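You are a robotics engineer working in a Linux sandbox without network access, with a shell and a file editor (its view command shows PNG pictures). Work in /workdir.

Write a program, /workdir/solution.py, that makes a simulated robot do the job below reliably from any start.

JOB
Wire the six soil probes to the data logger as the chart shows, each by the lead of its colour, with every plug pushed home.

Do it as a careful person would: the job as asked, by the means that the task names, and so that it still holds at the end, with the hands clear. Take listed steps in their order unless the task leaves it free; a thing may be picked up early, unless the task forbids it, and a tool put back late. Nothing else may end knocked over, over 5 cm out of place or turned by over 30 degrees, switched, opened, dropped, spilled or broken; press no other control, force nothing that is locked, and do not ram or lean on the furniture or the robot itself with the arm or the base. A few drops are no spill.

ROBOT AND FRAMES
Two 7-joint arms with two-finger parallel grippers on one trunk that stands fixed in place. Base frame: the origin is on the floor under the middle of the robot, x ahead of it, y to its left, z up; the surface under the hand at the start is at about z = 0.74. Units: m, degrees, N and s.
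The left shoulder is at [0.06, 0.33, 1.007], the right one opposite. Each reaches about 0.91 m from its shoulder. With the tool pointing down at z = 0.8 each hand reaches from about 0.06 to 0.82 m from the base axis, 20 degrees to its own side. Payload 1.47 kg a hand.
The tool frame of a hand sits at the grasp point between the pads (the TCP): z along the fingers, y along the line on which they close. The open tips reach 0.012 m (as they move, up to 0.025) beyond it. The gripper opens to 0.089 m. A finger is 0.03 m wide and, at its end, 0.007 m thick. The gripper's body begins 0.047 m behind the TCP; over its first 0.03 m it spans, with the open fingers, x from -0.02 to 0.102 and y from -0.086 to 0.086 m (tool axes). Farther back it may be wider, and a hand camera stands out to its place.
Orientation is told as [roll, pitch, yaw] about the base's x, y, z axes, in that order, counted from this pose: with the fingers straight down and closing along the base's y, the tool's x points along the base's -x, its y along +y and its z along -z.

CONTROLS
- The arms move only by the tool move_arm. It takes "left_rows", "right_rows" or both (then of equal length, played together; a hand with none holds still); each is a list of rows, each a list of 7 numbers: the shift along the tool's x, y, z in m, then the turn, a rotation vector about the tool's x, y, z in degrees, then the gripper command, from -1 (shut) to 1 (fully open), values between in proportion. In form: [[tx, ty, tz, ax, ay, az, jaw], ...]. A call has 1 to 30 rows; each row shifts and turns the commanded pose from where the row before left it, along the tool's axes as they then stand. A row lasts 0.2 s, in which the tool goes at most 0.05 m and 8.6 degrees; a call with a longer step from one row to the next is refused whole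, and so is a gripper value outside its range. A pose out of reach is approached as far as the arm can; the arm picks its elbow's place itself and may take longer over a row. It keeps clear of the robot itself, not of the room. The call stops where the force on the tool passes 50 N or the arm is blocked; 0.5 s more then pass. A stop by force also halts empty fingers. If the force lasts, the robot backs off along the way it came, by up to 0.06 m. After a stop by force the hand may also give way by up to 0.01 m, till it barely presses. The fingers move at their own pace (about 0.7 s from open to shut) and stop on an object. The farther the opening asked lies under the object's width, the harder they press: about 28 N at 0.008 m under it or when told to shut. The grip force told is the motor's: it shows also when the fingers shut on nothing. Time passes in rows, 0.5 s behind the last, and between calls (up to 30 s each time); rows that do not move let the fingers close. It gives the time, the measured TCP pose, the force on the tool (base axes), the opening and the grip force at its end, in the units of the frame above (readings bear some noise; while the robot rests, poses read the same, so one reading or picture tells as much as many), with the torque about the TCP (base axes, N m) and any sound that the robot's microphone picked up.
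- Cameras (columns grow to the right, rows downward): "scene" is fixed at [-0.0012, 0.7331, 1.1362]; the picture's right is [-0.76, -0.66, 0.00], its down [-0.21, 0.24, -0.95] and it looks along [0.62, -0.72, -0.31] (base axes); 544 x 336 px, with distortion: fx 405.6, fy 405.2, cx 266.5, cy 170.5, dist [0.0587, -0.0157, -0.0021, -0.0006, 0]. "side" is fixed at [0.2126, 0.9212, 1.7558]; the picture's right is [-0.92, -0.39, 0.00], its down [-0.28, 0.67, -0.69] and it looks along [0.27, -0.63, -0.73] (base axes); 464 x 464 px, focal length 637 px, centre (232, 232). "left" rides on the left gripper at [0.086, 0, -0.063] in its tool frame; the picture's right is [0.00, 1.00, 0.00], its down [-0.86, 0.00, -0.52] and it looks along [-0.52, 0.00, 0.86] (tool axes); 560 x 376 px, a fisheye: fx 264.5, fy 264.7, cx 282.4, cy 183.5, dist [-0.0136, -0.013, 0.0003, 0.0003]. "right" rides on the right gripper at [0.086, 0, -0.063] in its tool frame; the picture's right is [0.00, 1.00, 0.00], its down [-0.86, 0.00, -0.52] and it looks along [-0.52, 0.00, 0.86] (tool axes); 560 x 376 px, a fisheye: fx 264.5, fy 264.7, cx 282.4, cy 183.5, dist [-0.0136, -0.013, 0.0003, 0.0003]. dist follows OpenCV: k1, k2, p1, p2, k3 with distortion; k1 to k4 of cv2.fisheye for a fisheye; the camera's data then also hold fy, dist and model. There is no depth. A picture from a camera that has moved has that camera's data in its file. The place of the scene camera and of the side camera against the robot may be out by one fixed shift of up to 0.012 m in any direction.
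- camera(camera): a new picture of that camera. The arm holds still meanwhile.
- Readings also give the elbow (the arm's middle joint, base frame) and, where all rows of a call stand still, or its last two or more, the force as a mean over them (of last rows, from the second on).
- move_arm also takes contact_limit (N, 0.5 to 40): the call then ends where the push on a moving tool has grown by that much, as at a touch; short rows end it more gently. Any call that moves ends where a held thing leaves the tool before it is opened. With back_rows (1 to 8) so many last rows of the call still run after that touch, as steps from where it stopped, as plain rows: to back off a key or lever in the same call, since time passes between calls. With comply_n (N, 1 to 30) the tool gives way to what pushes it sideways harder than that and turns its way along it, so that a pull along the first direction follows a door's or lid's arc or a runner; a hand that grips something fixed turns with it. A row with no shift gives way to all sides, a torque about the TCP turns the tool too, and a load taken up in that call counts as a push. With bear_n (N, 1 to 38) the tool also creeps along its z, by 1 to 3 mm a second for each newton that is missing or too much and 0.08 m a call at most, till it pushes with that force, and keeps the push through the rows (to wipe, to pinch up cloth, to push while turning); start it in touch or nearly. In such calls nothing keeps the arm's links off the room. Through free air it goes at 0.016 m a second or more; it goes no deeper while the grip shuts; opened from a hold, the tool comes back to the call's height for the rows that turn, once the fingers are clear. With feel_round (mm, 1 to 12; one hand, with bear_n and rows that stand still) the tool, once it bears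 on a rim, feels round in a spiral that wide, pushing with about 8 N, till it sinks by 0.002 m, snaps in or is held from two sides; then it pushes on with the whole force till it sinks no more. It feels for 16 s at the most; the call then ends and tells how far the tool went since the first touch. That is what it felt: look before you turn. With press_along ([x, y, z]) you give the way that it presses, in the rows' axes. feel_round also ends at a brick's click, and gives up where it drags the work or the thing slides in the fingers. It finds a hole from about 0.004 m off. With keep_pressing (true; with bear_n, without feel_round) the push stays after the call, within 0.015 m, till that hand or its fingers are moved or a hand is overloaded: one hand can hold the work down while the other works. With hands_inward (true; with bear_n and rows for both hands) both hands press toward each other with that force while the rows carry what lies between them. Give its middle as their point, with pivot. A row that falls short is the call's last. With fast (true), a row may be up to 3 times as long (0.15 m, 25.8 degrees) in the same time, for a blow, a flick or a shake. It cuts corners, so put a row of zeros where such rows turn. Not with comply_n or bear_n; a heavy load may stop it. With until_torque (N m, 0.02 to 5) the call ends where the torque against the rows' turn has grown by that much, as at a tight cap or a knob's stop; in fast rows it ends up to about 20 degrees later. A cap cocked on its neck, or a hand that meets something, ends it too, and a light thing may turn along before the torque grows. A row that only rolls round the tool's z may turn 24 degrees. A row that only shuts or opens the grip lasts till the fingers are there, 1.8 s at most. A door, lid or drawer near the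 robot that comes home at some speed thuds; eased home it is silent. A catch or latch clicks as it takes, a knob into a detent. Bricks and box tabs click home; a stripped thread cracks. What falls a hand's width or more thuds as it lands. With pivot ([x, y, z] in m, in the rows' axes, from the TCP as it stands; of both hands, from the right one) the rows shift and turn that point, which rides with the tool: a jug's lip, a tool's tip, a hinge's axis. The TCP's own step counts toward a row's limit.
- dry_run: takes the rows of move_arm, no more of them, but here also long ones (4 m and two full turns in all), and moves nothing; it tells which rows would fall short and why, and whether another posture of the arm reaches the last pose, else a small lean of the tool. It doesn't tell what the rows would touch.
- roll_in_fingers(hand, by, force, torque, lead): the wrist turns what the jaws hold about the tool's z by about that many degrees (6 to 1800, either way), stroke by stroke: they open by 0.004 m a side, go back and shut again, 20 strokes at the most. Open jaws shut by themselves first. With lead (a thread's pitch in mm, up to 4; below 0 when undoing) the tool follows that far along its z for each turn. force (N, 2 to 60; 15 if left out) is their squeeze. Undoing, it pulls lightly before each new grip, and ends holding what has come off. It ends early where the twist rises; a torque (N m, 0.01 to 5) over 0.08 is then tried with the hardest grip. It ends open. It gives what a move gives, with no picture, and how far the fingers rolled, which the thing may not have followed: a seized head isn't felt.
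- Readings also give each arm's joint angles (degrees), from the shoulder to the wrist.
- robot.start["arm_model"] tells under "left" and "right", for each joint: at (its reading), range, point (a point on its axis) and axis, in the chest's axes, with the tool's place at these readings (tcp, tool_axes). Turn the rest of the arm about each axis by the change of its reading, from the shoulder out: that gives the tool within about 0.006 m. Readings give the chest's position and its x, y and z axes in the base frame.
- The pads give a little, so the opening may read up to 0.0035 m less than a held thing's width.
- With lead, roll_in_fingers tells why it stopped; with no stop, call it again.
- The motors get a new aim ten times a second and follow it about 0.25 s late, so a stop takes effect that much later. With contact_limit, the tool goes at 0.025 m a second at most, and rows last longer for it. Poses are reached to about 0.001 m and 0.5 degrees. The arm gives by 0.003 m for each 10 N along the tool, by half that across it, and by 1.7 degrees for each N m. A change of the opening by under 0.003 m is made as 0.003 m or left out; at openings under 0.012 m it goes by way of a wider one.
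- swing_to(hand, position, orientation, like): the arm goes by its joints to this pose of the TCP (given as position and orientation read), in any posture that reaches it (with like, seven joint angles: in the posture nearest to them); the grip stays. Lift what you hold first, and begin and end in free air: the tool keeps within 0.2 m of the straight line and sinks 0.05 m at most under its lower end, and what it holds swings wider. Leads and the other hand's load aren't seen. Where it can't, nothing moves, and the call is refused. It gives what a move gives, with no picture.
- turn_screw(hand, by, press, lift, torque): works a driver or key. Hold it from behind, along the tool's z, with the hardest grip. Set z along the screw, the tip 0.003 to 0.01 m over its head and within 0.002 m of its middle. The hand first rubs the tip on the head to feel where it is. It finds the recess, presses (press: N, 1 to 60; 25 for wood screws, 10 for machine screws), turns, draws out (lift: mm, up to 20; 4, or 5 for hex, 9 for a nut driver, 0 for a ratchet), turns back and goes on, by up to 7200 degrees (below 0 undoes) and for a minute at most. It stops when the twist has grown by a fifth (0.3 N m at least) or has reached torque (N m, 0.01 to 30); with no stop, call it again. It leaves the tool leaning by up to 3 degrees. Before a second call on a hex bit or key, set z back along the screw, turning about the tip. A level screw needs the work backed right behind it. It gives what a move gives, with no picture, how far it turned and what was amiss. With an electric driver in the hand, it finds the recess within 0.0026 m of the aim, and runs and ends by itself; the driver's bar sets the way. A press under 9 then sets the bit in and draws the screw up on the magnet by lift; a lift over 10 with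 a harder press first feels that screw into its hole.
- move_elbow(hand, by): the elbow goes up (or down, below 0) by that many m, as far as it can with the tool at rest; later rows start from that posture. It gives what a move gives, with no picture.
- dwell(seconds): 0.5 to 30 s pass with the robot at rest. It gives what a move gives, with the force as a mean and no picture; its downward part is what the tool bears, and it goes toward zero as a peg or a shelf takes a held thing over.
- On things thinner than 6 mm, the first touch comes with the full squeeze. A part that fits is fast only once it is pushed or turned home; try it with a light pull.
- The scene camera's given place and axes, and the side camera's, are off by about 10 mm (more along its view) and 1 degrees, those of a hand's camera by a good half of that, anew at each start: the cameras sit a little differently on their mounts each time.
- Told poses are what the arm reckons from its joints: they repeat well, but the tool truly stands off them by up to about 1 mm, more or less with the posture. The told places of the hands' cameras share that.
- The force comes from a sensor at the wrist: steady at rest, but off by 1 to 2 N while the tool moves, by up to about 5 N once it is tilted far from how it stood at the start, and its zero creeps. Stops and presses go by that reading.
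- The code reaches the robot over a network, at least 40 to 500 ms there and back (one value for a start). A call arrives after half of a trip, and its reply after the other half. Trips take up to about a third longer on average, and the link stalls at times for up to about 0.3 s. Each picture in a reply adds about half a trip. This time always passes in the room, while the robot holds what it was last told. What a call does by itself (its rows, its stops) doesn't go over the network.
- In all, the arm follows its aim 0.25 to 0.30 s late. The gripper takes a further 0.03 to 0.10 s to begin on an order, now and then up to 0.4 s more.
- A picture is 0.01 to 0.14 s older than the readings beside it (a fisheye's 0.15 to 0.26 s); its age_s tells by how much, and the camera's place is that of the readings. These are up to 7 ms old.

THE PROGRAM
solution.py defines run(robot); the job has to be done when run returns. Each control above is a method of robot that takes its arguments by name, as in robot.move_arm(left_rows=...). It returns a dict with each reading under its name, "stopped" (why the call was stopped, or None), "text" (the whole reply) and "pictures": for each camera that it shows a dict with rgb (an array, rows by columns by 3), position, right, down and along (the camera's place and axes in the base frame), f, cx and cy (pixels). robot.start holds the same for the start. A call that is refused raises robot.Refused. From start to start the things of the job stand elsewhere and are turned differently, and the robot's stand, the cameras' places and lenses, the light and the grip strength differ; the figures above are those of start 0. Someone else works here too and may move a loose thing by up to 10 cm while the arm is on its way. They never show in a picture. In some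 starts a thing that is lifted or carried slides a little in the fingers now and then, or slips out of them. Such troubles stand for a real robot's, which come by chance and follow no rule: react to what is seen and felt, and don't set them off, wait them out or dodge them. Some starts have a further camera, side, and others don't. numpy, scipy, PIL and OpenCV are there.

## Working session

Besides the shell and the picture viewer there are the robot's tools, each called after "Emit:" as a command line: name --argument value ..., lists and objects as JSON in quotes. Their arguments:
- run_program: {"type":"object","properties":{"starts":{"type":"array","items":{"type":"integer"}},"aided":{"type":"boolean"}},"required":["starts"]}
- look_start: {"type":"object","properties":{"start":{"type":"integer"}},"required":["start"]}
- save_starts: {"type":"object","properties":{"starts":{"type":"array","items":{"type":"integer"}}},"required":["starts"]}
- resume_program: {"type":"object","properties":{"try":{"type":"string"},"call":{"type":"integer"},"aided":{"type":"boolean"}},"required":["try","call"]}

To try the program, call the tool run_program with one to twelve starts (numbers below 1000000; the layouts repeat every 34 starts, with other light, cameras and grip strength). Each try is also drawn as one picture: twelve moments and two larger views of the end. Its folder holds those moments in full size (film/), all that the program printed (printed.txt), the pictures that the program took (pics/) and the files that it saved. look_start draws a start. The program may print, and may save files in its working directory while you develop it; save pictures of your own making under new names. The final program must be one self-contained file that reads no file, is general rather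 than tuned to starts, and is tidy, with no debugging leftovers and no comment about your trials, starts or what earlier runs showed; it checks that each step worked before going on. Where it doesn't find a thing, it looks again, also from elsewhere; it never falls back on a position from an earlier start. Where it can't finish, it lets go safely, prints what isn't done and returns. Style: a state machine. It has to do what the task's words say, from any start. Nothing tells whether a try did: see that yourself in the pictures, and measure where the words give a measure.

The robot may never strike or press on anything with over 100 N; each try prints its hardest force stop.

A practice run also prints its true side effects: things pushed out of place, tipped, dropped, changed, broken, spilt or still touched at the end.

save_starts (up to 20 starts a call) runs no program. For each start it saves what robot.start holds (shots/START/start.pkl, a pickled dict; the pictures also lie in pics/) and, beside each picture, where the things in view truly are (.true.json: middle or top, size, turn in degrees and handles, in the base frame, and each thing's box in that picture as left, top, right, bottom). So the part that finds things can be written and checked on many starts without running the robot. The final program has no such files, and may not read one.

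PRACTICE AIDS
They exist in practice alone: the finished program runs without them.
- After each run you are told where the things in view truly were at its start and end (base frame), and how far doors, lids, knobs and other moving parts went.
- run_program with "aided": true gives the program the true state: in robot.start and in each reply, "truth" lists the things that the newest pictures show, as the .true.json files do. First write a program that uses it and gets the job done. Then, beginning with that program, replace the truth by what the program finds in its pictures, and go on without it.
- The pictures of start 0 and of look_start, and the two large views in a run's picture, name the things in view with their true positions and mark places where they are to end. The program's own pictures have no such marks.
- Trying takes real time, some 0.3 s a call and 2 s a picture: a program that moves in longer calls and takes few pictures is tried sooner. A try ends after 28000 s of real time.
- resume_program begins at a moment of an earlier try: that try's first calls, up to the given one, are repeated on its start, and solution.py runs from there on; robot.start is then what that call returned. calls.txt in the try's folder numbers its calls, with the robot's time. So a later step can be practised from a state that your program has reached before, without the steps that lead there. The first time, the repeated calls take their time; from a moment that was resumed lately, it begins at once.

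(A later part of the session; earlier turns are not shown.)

Emit:
run_program --starts '[136,137,141,142,143,112,113,114,115,116,117,118]'

```text
start 136: the program ran to its end; ended at 1643 s after 651 calls; force stops 0; side effects: none; picture: runs/087_start136/film.png
truly, at the start (base frame, m): probe lead middle [0.404, 0.375, 0.74]; probe plug middle [0.433, 0.201, 0.746], turned -166.0 degrees; probe plug middle [0.465, 0.25, 0.747], turned -176.0 degrees; probe lead middle [0.588, 0.433, 0.742]; probe plug middle [0.529, 0.284, 0.746], turned 105.0 degrees; probe plug middle [0.566, 0.274, 0.746], turned 48.0 degrees; probe lead middle [0.492, 0.281, 0.744]; probe plug middle [0.523, 0.131, 0.746], turned 22.0 degrees; probe plug middle [0.563, 0.129, 0.746], turned 23.0 degrees; probe lead middle [0.423, -0.098, 0.742]; probe plug middle [0.425, 0.063, 0.746], turned 0.0 degrees; probe plug middle [0.463, 0.058, 0.746], turned 165.0 degrees; probe lead middle [0.551, -0.173, 0.743]; probe plug middle [0.515, -0.012, 0.746], turned 10.0 degrees; probe plug middle [0.538, -0.018, 0.746], turned 9.0 degrees; probe lead middle [0.58, -0.108, 0.746]
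truly, at the end (base frame, m): probe lead middle [0.54, 0.276, 0.762]; probe plug middle [0.638, 0.435, 0.785], turned -70.0 degrees; probe plug middle [0.688, 0.165, 0.785], turned 93.0 degrees; probe lead middle [0.524, 0.282, 0.757]; probe plug middle [0.688, 0.21, 0.785], turned -128.0 degrees; probe plug middle [0.662, 0.37, 0.785], turned 113.0 degrees; probe lead middle [0.54, 0.197, 0.759]; probe plug middle [0.686, 0.075, 0.785], turned 90.0 degrees; probe plug middle [0.686, 0.304, 0.785], turned 111.0 degrees; probe lead middle [0.545, 0.02, 0.757]; probe plug middle [0.674, -0.1, 0.785], turned -97.0 degrees; probe plug middle [0.687, 0.12, 0.785], turned -72.0 degrees; probe lead middle [0.519, -0.081, 0.758]; probe plug middle [0.684, -0.015, 0.785], turned -90.0 degrees; probe plug middle [0.661, -0.169, 0.785], turned 79.0 degrees; probe lead middle [0.547, -0.092, 0.761]
GRIP: the purple plug is not held well enough to be pushed
GRIP: the hand with the white plug is held back
GRIP: the fingers don't get the yellow plug alone
 0 not done 652 calls 1173 s

start 137: the program ran to its end; ended at 1505 s after 686 calls; force stops 0; side effects: none; picture: runs/087_start137/film.png
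truly, at the start (base frame, m): probe lead middle [0.305, 0.198, 0.742]; probe plug middle [0.317, 0.038, 0.746], turned -169.0 degrees; probe plug middle [0.355, 0.045, 0.746], turned -169.0 degrees; probe lead middle [0.453, 0.228, 0.743]; probe plug middle [0.404, 0.073, 0.747], turned -135.0 degrees; probe plug middle [0.446, 0.068, 0.747], turned -34.0 degrees; probe lead middle [0.406, 0.137, 0.743]; probe plug middle [0.465, -0.016, 0.746], turned -161.0 degrees; probe plug middle [0.496, 0.01, 0.746], turned 32.0 degrees; probe lead middle [0.369, -0.243, 0.744]; probe plug middle [0.318, -0.088, 0.746], turned -164.0 degrees; probe plug middle [0.354, -0.085, 0.746], turned -176.0 degrees; probe lead middle [0.381, -0.234, 0.744]; probe plug middle [0.41, -0.076, 0.746], turned 156.0 degrees; probe plug middle [0.448, -0.088, 0.746], turned 165.0 degrees; probe lead middle [0.553, -0.288, 0.742]
truly, at the end (base frame, m): probe lead middle [0.444, 0.146, 0.765]; probe plug middle [0.571, 0.292, 0.785], turned -84.0 degrees; probe plug middle [0.572, 0.019, 0.785], turned 92.0 degrees; probe lead middle [0.423, 0.153, 0.759]; probe plug middle [0.571, 0.063, 0.785], turned -88.0 degrees; probe plug middle [0.58, 0.223, 0.785], turned 116.0 degrees; probe lead middle [0.452, 0.079, 0.765]; probe plug middle [0.571, -0.071, 0.785], turned 90.0 degrees; probe plug middle [0.589, 0.153, 0.785], turned 100.0 degrees; probe lead middle [0.483, -0.227, 0.764]; probe plug middle [0.566, -0.262, 0.785], turned 98.0 degrees; probe plug middle [0.571, -0.027, 0.785], turned 92.0 degrees; probe lead middle [0.434, -0.29, 0.757]; probe plug middle [0.571, -0.162, 0.785], turned -87.0 degrees; probe plug middle [0.577, -0.332, 0.785], turned 71.0 degrees; probe lead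 middle [0.526, -0.298, 0.758]
GRIP: the yellow plug has slipped in the fingers
GRIP: the fingers don't get the purple plug alone
GRIP: the fingers don't get the purple plug alone
GRIP: the yellow plug is not held well enough to be pushed
 0 not done 687 calls 1224 s

start 141: the program ran to its end; ended at 1625 s after 736 calls; force stops 0; side effects: none; picture: runs/087_start141/film.png
truly, at the start (base frame, m): probe lead middle [0.408, 0.244, 0.743]; probe plug middle [0.39, 0.079, 0.747], turned 112.0 degrees; probe plug middle [0.427, 0.09, 0.747], turned 180.0 degrees; probe lead middle [0.452, 0.241, 0.743]; probe plug middle [0.467, 0.082, 0.747], turned 9.0 degrees; probe plug middle [0.502, 0.087, 0.747], turned 16.0 degrees; probe lead middle [0.588, 0.164, 0.742]; probe plug middle [0.567, 0.011, 0.746], turned 139.0 degrees; probe plug middle [0.604, 0.002, 0.746], turned 3.0 degrees; probe lead middle [0.381, -0.188, 0.742]; probe plug middle [0.365, -0.028, 0.746], turned 6.0 degrees; probe plug middle [0.403, -0.029, 0.746], turned 171.0 degrees; probe lead middle [0.522, -0.309, 0.742]; probe plug middle [0.471, -0.168, 0.746], turned 57.0 degrees; probe plug middle [0.503, -0.148, 0.746], turned 177.0 degrees; probe lead middle [0.541, -0.202, 0.742]
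truly, at the end (base frame, m): probe lead middle [0.514, 0.197, 0.757]; probe plug middle [0.624, 0.342, 0.785], turned -98.0 degrees; probe plug middle [0.635, 0.064, 0.785], turned 107.0 degrees; probe lead middle [0.545, 0.138, 0.76]; probe plug middle [0.635, 0.109, 0.785], turned -86.0 degrees; probe plug middle [0.619, 0.272, 0.785], turned 89.0 degrees; probe lead middle [0.488, 0.073, 0.759]; probe plug middle [0.635, -0.026, 0.785], turned 91.0 degrees; probe plug middle [0.614, 0.202, 0.785], turned 89.0 degrees; probe lead middle [0.543, -0.165, 0.774]; probe plug middle [0.639, -0.196, 0.785], turned 82.0 degrees; probe plug middle [0.635, 0.019, 0.785], turned 92.0 degrees; probe lead middle [0.528, -0.222, 0.758]; probe plug middle [0.635, -0.116, 0.785], turned -89.0 degrees; probe plug middle [0.632, -0.266, 0.785], turned -88.0 degrees; probe lead middle [0.576, -0.238, 0.761]
 0 not done 737 calls 1323 s

start 142: the program ran to its end; ended at 1721 s after 719 calls; force stops 0; side effects: none; picture: runs/087_start142/film.png
truly, at the start (base frame, m): probe lead middle [0.486, 0.312, 0.742]; probe plug middle [0.39, 0.183, 0.746], turned 140.0 degrees; probe plug middle [0.423, 0.164, 0.746], turned -20.0 degrees; probe lead middle [0.501, 0.185, 0.742]; probe plug middle [0.438, 0.037, 0.746], turned 154.0 degrees; probe plug middle [0.474, 0.026, 0.746], turned -6.0 degrees; probe lead middle [0.573, 0.173, 0.742]; probe plug middle [0.547, 0.015, 0.746], turned 167.0 degrees; probe plug middle [0.585, 0.013, 0.746], turned 8.0 degrees; probe lead middle [0.351, -0.297, 0.738]; probe plug middle [0.373, -0.136, 0.75], turned -18.0 degrees; probe plug middle [0.428, -0.156, 0.746], turned -20.0 degrees; probe lead middle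 [0.358, -0.19, 0.74]; probe plug middle [0.433, -0.047, 0.746], turned -32.0 degrees; probe plug middle [0.464, -0.07, 0.746], turned -27.0 degrees; probe lead middle [0.601, -0.231, 0.742]
truly, at the end (base frame, m): probe lead middle [0.489, 0.188, 0.761]; probe plug middle [0.614, 0.329, 0.785], turned 115.0 degrees; probe plug middle [0.617, 0.062, 0.785], turned 92.0 degrees; probe lead middle [0.464, 0.192, 0.76]; probe plug middle [0.616, 0.107, 0.785], turned 91.0 degrees; probe plug middle [0.618, 0.26, 0.785], turned -116.0 degrees; probe lead middle [0.501, 0.1, 0.759]; probe plug middle [0.616, -0.028, 0.785], turned -88.0 degrees; probe plug middle [0.622, 0.19, 0.785], turned 98.0 degrees; probe lead middle [0.511, -0.152, 0.762]; probe plug middle [0.63, -0.2, 0.785], turned -93.0 degrees; probe plug middle [0.617, 0.016, 0.785], turned 91.0 degrees; probe lead middle [0.48, -0.19, 0.756]; probe plug middle [0.626, -0.27, 0.785], turned -92.0 degrees; probe plug middle [0.617, -0.118, 0.785], turned -89.0 degrees; probe lead middle [0.501, -0.209, 0.758]
GRIP: the fingers don't get the purple plug alone
GRIP: the fingers don't get the yellow plug alone
PUT_DOWN: the hand with the yellow plug is held back
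 0 not done 720 calls 1304 s

start 143: the program ran to its end; ended at 1630 s after 741 calls; force stops 0; side effects: none; picture: runs/087_start143/film.png
truly, at the start (base frame, m): probe lead middle [0.457, 0.309, 0.742]; probe plug middle [0.445, 0.149, 0.746], turned 172.0 degrees; probe plug middle [0.483, 0.15, 0.746], turned 13.0 degrees; probe lead middle [0.565, 0.179, 0.742]; probe plug middle [0.508, 0.042, 0.746], turned 80.0 degrees; probe plug middle [0.539, 0.019, 0.746], turned -6.0 degrees; probe lead middle [0.618, 0.18, 0.742]; probe plug middle [0.588, 0.022, 0.746], turned 152.0 degrees; probe plug middle [0.626, 0.019, 0.746], turned 20.0 degrees; probe lead middle [0.488, -0.249, 0.742]; probe plug middle [0.422, -0.103, 0.746], turned 49.0 degrees; probe plug middle [0.458, -0.091, 0.746], turned 165.0 degrees; probe lead middle [0.548, -0.233, 0.742]; probe plug middle [0.5, -0.078, 0.746], turned 18.0 degrees; probe plug middle [0.537, -0.074, 0.746], turned 11.0 degrees; probe lead middle [0.617, -0.267, 0.744]
truly, at the end (base frame, m): probe lead middle [0.513, 0.207, 0.763]; probe plug middle [0.636, 0.349, 0.785], turned 112.0 degrees; probe plug middle [0.641, 0.077, 0.785], turned 91.0 degrees; probe lead middle [0.499, 0.19, 0.764]; probe plug middle [0.64, 0.122, 0.785], turned -89.0 degrees; probe plug middle [0.651, 0.28, 0.785], turned 106.0 degrees; probe lead middle [0.523, 0.112, 0.763]; probe plug middle [0.64, -0.013, 0.785], turned 107.0 degrees; probe plug middle [0.665, 0.212, 0.785], turned 85.0 degrees; probe lead middle [0.533, -0.125, 0.773]; probe plug middle [0.686, -0.199, 0.785], turned 81.0 degrees; probe plug middle [0.641, 0.031, 0.785], turned 90.0 degrees; probe lead middle [0.52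, -0.206, 0.757]; probe plug middle [0.677, -0.269, 0.785], turned -86.0 degrees; probe plug middle [0.641, -0.104, 0.785], turned -85.0 degrees; probe lead middle [0.532, -0.188, 0.768]
GRIP: the fingers don't get the green plug alone
GRIP: the fingers don't get the green plug alone
GRIP: the fingers don't get the green plug alone
GRIP: the fingers don't get the green plug alone
GRIP: the fingers don't get the green plug alone
GRIP: the fingers don't get the green plug alone
 0 not done 742 calls 1213 s

start 112: the program ran to its end; ended at 1332 s after 648 calls; force stops 0; side effects: none; picture: runs/087_start112/film.png
truly, at the start (base frame, m): probe lead middle [0.381, 0.406, 0.742]; probe plug middle [0.355, 0.248, 0.746], turned 167.0 degrees; probe plug middle [0.393, 0.246, 0.746], turned 7.0 degrees; probe lead middle [0.316, 0.209, 0.742]; probe plug middle [0.359, 0.054, 0.746], turned -158.0 degrees; probe plug middle [0.394, 0.069, 0.746], turned -158.0 degrees; probe lead middle [0.471, 0.28, 0.742]; probe plug middle [0.497, 0.121, 0.746], turned -174.0 degrees; probe plug middle [0.534, 0.132, 0.746], turned 26.0 degrees; probe lead middle [0.353, -0.272, 0.742]; probe plug middle [0.328, -0.113, 0.746], turned 49.0 degrees; probe plug middle [0.366, -0.111, 0.746], turned 111.0 degrees; probe lead middle [0.46, -0.188, 0.744]; probe plug middle [0.404, -0.035, 0.747], turned 12.0 degrees; probe plug middle [0.443, -0.031, 0.747], turned -102.0 degrees; probe lead middle [0.434, -0.174, 0.745]
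truly, at the end (base frame, m): probe lead middle [0.455, 0.262, 0.763]; probe plug middle [0.584, 0.393, 0.785], turned 100.0 degrees; probe plug middle [0.575, 0.124, 0.785], turned 92.0 degrees; probe lead middle [0.433, 0.253, 0.758]; probe plug middle [0.581, 0.323, 0.785], turned -95.0 degrees; probe plug middle [0.577, 0.169, 0.785], turned -94.0 degrees; probe lead middle [0.427, 0.15, 0.758]; probe plug middle [0.571, 0.034, 0.785], turned 89.0 degrees; probe plug middle [0.577, 0.253, 0.785], turned 133.0 degrees; probe lead middle [0.468, -0.081, 0.766]; probe plug middle [0.583, -0.146, 0.785], turned 83.0 degrees; probe plug middle [0.572, 0.079, 0.785], turned 82.0 degrees; probe lead middle [0.426, -0.145, 0.756]; probe plug middle [0.566, -0.056, 0.785], turned -89.0 degrees; probe plug middle [0.576, -0.215, 0.785], turned 83.0 degrees; probe lead middle [0.444, -0.141, 0.758]
GRIP: the green plug is not held well enough to be pushed
GRIP: the purple plug is not held well enough to be pushed
GRIP: the red plug is not held well enough to be pushed
 0 not done 649 calls 1088 s

start 113: the program ran to its end; ended at 1350 s after 640 calls; force stops 0; side effects: none; picture: runs/087_start113/film.png
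truly, at the start (base frame, m): probe lead middle [0.478, 0.278, 0.742]; probe plug middle [0.381, 0.15, 0.746], turned 84.0 degrees; probe plug middle [0.414, 0.131, 0.746], turned 97.0 degrees; probe lead middle [0.43, 0.214, 0.745]; probe plug middle [0.405, 0.058, 0.746], turned 173.0 degrees; probe plug middle [0.443, 0.056, 0.746], turned 14.0 degrees; probe lead middle [0.587, 0.29, 0.742]; probe plug middle [0.558, 0.134, 0.746], turned 160.0 degrees; probe plug middle [0.596, 0.13, 0.746], turned 6.0 degrees; probe lead middle [0.376, -0.26, 0.746]; probe plug middle [0.363, -0.105, 0.746], turned -14.0 degrees; probe plug middle [0.416, -0.098, 0.747], turned -10.0 degrees; probe lead middle [0.411, -0.23, 0.743]; probe plug middle [0.452, -0.072, 0.746], turned -21.0 degrees; probe plug middle [0.486, -0.091, 0.746], turned -15.0 degrees; probe lead middle [0.563, -0.247, 0.742]
truly, at the end (base frame, m): probe lead middle [0.478, 0.239, 0.759]; probe plug middle [0.622, 0.118, 0.785], turned 93.0 degrees; probe plug middle [0.614, 0.378, 0.785], turned 105.0 degrees; probe lead middle [0.489, 0.248, 0.758]; probe plug middle [0.625, 0.309, 0.785], turned 114.0 degrees; probe plug middle [0.623, 0.162, 0.785], turned 93.0 degrees; probe lead middle [0.523, 0.064, 0.779]; probe plug middle [0.623, 0.027, 0.785], turned 93.0 degrees; probe plug middle [0.637, 0.24, 0.785], turned 101.0 degrees; probe lead middle [0.51, -0.056, 0.767]; probe plug middle [0.609, -0.147, 0.785], turned 86.0 degrees; probe plug middle [0.623, 0.072, 0.785], turned -90.0 degrees; probe lead middle [0.473, -0.1, 0.763]; probe plug middle [0.623, -0.062, 0.785], turned -91.0 degrees; probe plug middle [0.609, -0.217, 0.785], turned -89.0 degrees; probe lead middle [0.477,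 -0.15, 0.769]
GRIP: the fingers don't get the white plug alone
GRIP: the hand with the white plug is held back
 0 not done 641 calls 1121 s

start 114: the program ran to its end; ended at 1235 s after 560 calls; force stops 0; side effects: none; picture: runs/087_start114/film.png
truly, at the start (base frame, m): probe lead middle [0.394, 0.275, 0.737]; probe plug middle [0.416, 0.115, 0.746], turned -164.0 degrees; probe plug middle [0.453, 0.126, 0.746], turned -162.0 degrees; probe lead middle [0.448, 0.173, 0.743]; probe plug middle [0.493, 0.019, 0.746], turned -155.0 degrees; probe plug middle [0.53, 0.035, 0.746], turned -153.0 degrees; probe lead middle [0.617, 0.233, 0.742]; probe plug middle [0.575, 0.078, 0.746], turned 162.0 degrees; probe plug middle [0.613, 0.073, 0.746], turned 2.0 degrees; probe lead middle [0.472, -0.271, 0.742]; probe plug middle [0.438, -0.114, 0.746], turned 12.0 degrees; probe plug middle [0.476, -0.111, 0.746], turned 178.0 degrees; probe lead middle [0.569, -0.269, 0.742]; probe plug middle [0.514, -0.118, 0.746], turned 38.0 degrees; probe plug middle [0.551, -0.109, 0.746], turned 162.0 degrees; probe lead middle [0.585, -0.173, 0.745]
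truly, at the end (base frame, m): probe lead middle [0.535, 0.192, 0.759]; probe plug middle [0.654, 0.333, 0.785], turned -83.0 degrees; probe plug middle [0.663, 0.061, 0.785], turned 88.0 degrees; probe lead middle [0.509, 0.18, 0.76]; probe plug middle [0.663, 0.106, 0.785], turned 89.0 degrees; probe plug middle [0.662, 0.264, 0.785], turned -86.0 degrees; probe lead middle [0.525, 0.118, 0.759]; probe plug middle [0.66, -0.029, 0.785], turned 89.0 degrees; probe plug middle [0.671, 0.194, 0.785], turned 99.0 degrees; probe lead middle [0.526, -0.094, 0.76]; probe plug middle [0.664, -0.209, 0.785], turned 79.0 degrees; probe plug middle [0.662, 0.015, 0.785], turned 85.0 degrees; probe lead middle [0.511, -0.19, 0.76]; probe plug middle [0.652, -0.278, 0.785], turned -68.0 degrees; probe plug middle [0.658, -0.119, 0.785], turned 88.0 degrees; probe lead middle [0.535, -0.204, 0.76]
 0 not done 561 calls 977 s

start 115: the program ran to its end; ended at 1202 s after 541 calls; force stops 0; side effects: none; picture: runs/087_start115/film.png
truly, at the start (base frame, m): probe lead middle [0.405, 0.369, 0.74]; probe plug middle [0.439, 0.211, 0.746], turned -160.0 degrees; probe plug middle [0.475, 0.224, 0.746], turned -160.0 degrees; probe lead middle [0.565, 0.409, 0.742]; probe plug middle [0.53, 0.259, 0.746], turned 128.0 degrees; probe plug middle [0.566, 0.246, 0.746], turned -2.0 degrees; probe lead middle [0.608, 0.258, 0.742]; probe plug middle [0.55, 0.111, 0.746], turned 145.0 degrees; probe plug middle [0.585, 0.097, 0.746], turned -11.0 degrees; probe lead middle [0.478, -0.085, 0.742]; probe plug middle [0.434, 0.063, 0.746], turned 39.0 degrees; probe plug middle [0.469, 0.078, 0.746], turned -174.0 degrees; probe lead middle [0.561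, -0.205, 0.744]; probe plug middle [0.518, -0.05, 0.747], turned 10.0 degrees; probe plug middle [0.554, -0.045, 0.747], turned 4.0 degrees; probe lead middle [0.582, -0.173, 0.744]
truly, at the end (base frame, m): probe lead middle [0.525, 0.288, 0.761]; probe plug middle [0.633, 0.44, 0.785], turned -73.0 degrees; probe plug middle [0.655, 0.167, 0.785], turned -94.0 degrees; probe lead middle [0.506, 0.287, 0.756]; probe plug middle [0.657, 0.212, 0.785], turned -93.0 degrees; probe plug middle [0.655, 0.374, 0.785], turned -77.0 degrees; probe lead middle [0.547, 0.204, 0.758]; probe plug middle [0.651, 0.077, 0.785], turned 88.0 degrees; probe plug middle [0.676, 0.307, 0.785], turned 109.0 degrees; probe lead middle [0.54, -0.003, 0.762]; probe plug middle [0.692, -0.103, 0.785], turned 84.0 degrees; probe plug middle [0.653, 0.122, 0.785], turned 63.0 degrees; probe lead middle [0.539, -0.123, 0.759]; probe plug middle [0.645, -0.013, 0.785], turned -87.0 degrees; probe plug middle [0.687, -0.172, 0.785], turned -69.0 degrees; probe lead middle [0.567, -0.119, 0.76]
GRIP: the yellow plug is not held well enough to be pushed
 0 not done 542 calls 962 s

start 116: the program ran to its end; ended at 1891 s after 736 calls; force stops 0; side effects: none; picture: runs/087_start116/film.png
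truly, at the start (base frame, m): probe lead middle [0.303, 0.159, 0.668]; probe plug middle [0.358, 0.046, 0.748], turned -121.0 degrees; probe plug middle [0.385, 0.08, 0.747], turned -132.0 degrees; probe lead middle [0.531, 0.231, 0.743]; probe plug middle [0.471, 0.083, 0.746], turned 170.0 degrees; probe plug middle [0.503, 0.072, 0.746], turned 149.0 degrees; probe lead middle [0.576, 0.255, 0.743]; probe plug middle [0.548, 0.092, 0.746], turned 1.0 degrees; probe plug middle [0.585, 0.1, 0.746], turned -14.0 degrees; probe lead middle [0.303, -0.201, 0.667]; probe plug middle [0.357, -0.087, 0.748], turned -52.0 degrees; probe plug middle [0.384, -0.121, 0.747], turned -47.0 degrees; probe lead middle [0.496, -0.186, 0.742]; probe plug middle [0.461, -0.029, 0.746], turned 13.0 degrees; probe plug middle [0.499, -0.025, 0.746], turned 178.0 degrees; probe lead middle [0.582, -0.281, 0.742]
truly, at the end (base frame, m): probe lead middle [0.481, 0.197, 0.765]; probe plug middle [0.595, 0.337, 0.785], turned -75.0 degrees; probe plug middle [0.611, 0.073, 0.785], turned -90.0 degrees; probe lead middle [0.469, 0.191, 0.757]; probe plug middle [0.612, 0.269, 0.785], turned 133.0 degrees; probe plug middle [0.611, 0.118, 0.785], turned -76.0 degrees; probe lead middle [0.476, 0.113, 0.756]; probe plug middle [0.611, -0.017, 0.785], turned 92.0 degrees; probe plug middle [0.628, 0.201, 0.785], turned 105.0 degrees; probe lead middle [0.511, -0.141, 0.76]; probe plug middle [0.628, -0.205, 0.785], turned -83.0 degrees; probe plug middle [0.611, 0.028, 0.785], turned -89.0 degrees; probe lead middle [0.475, -0.204, 0.757]; probe plug middle [0.61, -0.107, 0.785], turned -88.0 degrees; probe plug middle [0.638, -0.274, 0.785], turned 93.0 degrees; probe lead middle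 [0.52, -0.221, 0.781]
GRIP: the red plug is not held well enough to be pushed
GRIP: the blue plug is not held well enough to be pushed
GRIP: the red plug is not held well enough to be pushed
GRIP: the red plug is not held well enough to be pushed
 0 not done 737 calls 1372 s

start 117: the program ran to its end; ended at 1755 s after 759 calls; force stops 0; side effects: none; picture: runs/087_start117/film.png
truly, at the start (base frame, m): probe lead middle [0.426, 0.296, 0.725]; probe plug middle [0.506, 0.16, 0.747], turned -141.0 degrees; probe plug middle [0.534, 0.184, 0.747], turned -141.0 degrees; probe lead middle [0.546, 0.185, 0.745]; probe plug middle [0.518, 0.03, 0.747], turned 174.0 degrees; probe plug middle [0.556, 0.027, 0.746], turned 8.0 degrees; probe lead middle [0.629, 0.169, 0.742]; probe plug middle [0.611, 0.009, 0.746], turned 170.0 degrees; probe plug middle [0.649, 0.01, 0.746], turned 11.0 degrees; probe lead middle [0.535, -0.313, 0.742]; probe plug middle [0.505, -0.154, 0.746], turned 13.0 degrees; probe plug middle [0.543, -0.152, 0.746], turned 22.0 degrees; probe lead middle [0.575, -0.244, 0.742]; probe plug middle [0.559, -0.081, 0.746], turned 17.0 degrees; probe plug middle [0.595, -0.093, 0.746], turned 151.0 degrees; probe lead middle [0.642, -0.223, 0.742]
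truly, at the end (base frame, m): probe lead middle [0.619, 0.164, 0.771]; probe plug middle [0.685, 0.339, 0.785], turned 98.0 degrees; probe plug middle [0.699, 0.062, 0.785], turned 97.0 degrees; probe lead middle [0.558, 0.165, 0.758]; probe plug middle [0.689, 0.269, 0.785], turned -115.0 degrees; probe plug middle [0.693, 0.106, 0.785], turned 97.0 degrees; probe lead middle [0.621, 0.09, 0.78]; probe plug middle [0.709, -0.028, 0.785], turned -83.0 degrees; probe plug middle [0.693, 0.199, 0.785], turned -100.0 degrees; probe lead middle [0.624, -0.172, 0.767]; probe plug middle [0.703, -0.201, 0.785], turned 84.0 degrees; probe plug middle [0.704, 0.017, 0.785], turned -68.0 degrees; probe lead middle [0.642, -0.239, 0.76]; probe plug middle [0.7, -0.271, 0.785], turned -94.0 degrees; probe plug middle [0.72, -0.117, 0.785], turned -82.0 degrees; probe lead middle [0.646, -0.243, 0.761]
GRIP: the green plug is not held well enough to be pushed
GRIP: the blue plug is not held well enough to be pushed
 0 not done 760 calls 1380 s

start 118: the program ran to its end; ended at 1437 s after 632 calls; force stops 0; side effects: none; picture: runs/087_start118/film.png
truly, at the start (base frame, m): probe lead middle [0.438, 0.282, 0.742]; probe plug middle [0.425, 0.122, 0.746], turned 172.0 degrees; probe plug middle [0.463, 0.123, 0.746], turned 12.0 degrees; probe lead middle [0.574, 0.263, 0.742]; probe plug middle [0.514, 0.114, 0.746], turned 135.0 degrees; probe plug middle [0.55, 0.104, 0.746], turned 15.0 degrees; probe lead middle [0.634, 0.369, 0.743]; probe plug middle [0.626, 0.216, 0.746], turned 110.0 degrees; probe plug middle [0.664, 0.209, 0.746], turned 8.0 degrees; probe lead middle [0.473, -0.275, 0.742]; probe plug middle [0.428, -0.121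, 0.746], turned 19.0 degrees; probe plug middle [0.465, -0.114, 0.746], turned 180.0 degrees; probe lead middle [0.557, -0.069, 0.743]; probe plug middle [0.595, 0.085, 0.746], turned -20.0 degrees; probe plug middle [0.63, 0.07, 0.746], turned 145.0 degrees; probe lead middle [0.547, -0.159, 0.742]
truly, at the end (base frame, m): probe lead middle [0.56, 0.242, 0.763]; probe plug middle [0.69, 0.395, 0.785], turned 107.0 degrees; probe plug middle [0.679, 0.127, 0.785], turned 93.0 degrees; probe lead middle [0.542, 0.232, 0.758]; probe plug middle [0.69, 0.325, 0.785], turned 98.0 degrees; probe plug middle [0.678, 0.173, 0.785], turned 95.0 degrees; probe lead middle [0.567, 0.195, 0.758]; probe plug middle [0.681, 0.038, 0.785], turned -86.0 degrees; probe plug middle [0.69, 0.255, 0.785], turned -93.0 degrees; probe lead middle [0.572, -0.077, 0.757]; probe plug middle [0.687, -0.152, 0.785], turned -51.0 degrees; probe plug middle [0.68, 0.082, 0.785], turned 87.0 degrees; probe lead middle [0.55, -0.173, 0.757]; probe plug middle [0.682, -0.052, 0.785], turned 83.0 degrees; probe plug middle [0.692, -0.221, 0.785], turned 92.0 degrees; probe lead middle [0.571, -0.154, 0.758]
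GRIP: the fingers don't get the green plug alone
 0 not done 633 calls 1159 s
```

```bash
cd /workdir; ls; cat build.sh; wc -l src/*.py; ls bak; diff -r src bak/c12c && echo same
```

```text
__pycache__
all_sl.txt
bak
build.sh
cam.py
dev.py
e.py
e1.py
e2.py
e3.py
ed.py
gaps.py
geo.py
grips.npy
hl.sh
kin.py
lg.sh
mix.py
mom.py
mont.py
old
pics
pstat.py
pushes.py
pw.py
queue.txt
replay.py
runs
shots
show.py
sl.py
snapl.py
sock.py
sol.py
sol_x.py
solution.py
src
st.sh
start0
t11.py
t12.py
t13.py
t14.py
t15.py
t16.py
t17.py
t18.py
t19.py
t20.py
t21.py
t22.py
t23.py
t_a.py
t_b.py
t_box.py
t_c.py
t_cl.py
t_clear.py
t_det.py
t_ev.py
t_fp.py
t_gap.py
t_gap2.py
t_gap3.py
t_haul.py
t_held.py
t_lay.py
t_load.py
t_names.py
t_ord.py
t_plan.py
t_seat.py
t_second.py
t_short.py
t_start.py
t_sw.py
t_tail.py
t_tw.py
t_x.py
top.py
v
x1.py
x_crit.py
x_exp.py
x_fall.py
x_force.py
x_force2.py
x_hold.py
x_hold2.py
x_jab.py
x_lib.py
x_low.py
x_near.py
x_p24.py
x_poke.py
x_rake.py
x_shape.py
x_slow.py
x_survey.py
x_tap.py
x_thr.py
x_tw.py
x_wr.py
xb.py
#!/bin/bash
cd /workdir
cat src/p[1-9]*.py > sol.py
if [ "$1" = final ]; then cp sol.py solution.py
elif [ "$1" = resume ]; then (cat sol.py; echo "RESUME = ('$2', $3, ${4:-9999})"; cat src/dev_wrap.py) > solution.py
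elif [ -n "$1" ]; then cat sol.py $1 src/dev_wrap.py > solution.py
else cat sol.py src/dev_wrap.py > solution.py; fi
python -m py_compile solution.py
    92 src/dev_wrap.py
   127 src/p1_geometry.py
   212 src/p2_sockets.py
   235 src/p3_plugs.py
    79 src/p4_chart.py
   281 src/p5_arm.py
   461 src/p6_plan.py
   573 src/p7_job.py
  2060 total
c10
c11
c11b
c12a
c12b
c12c
c6
c7
c8
c9
same
```

```bash
cd /workdir; ls runs | tail -5
```

```text
087_start136
087_start137
087_start141
087_start142
087_start143
```

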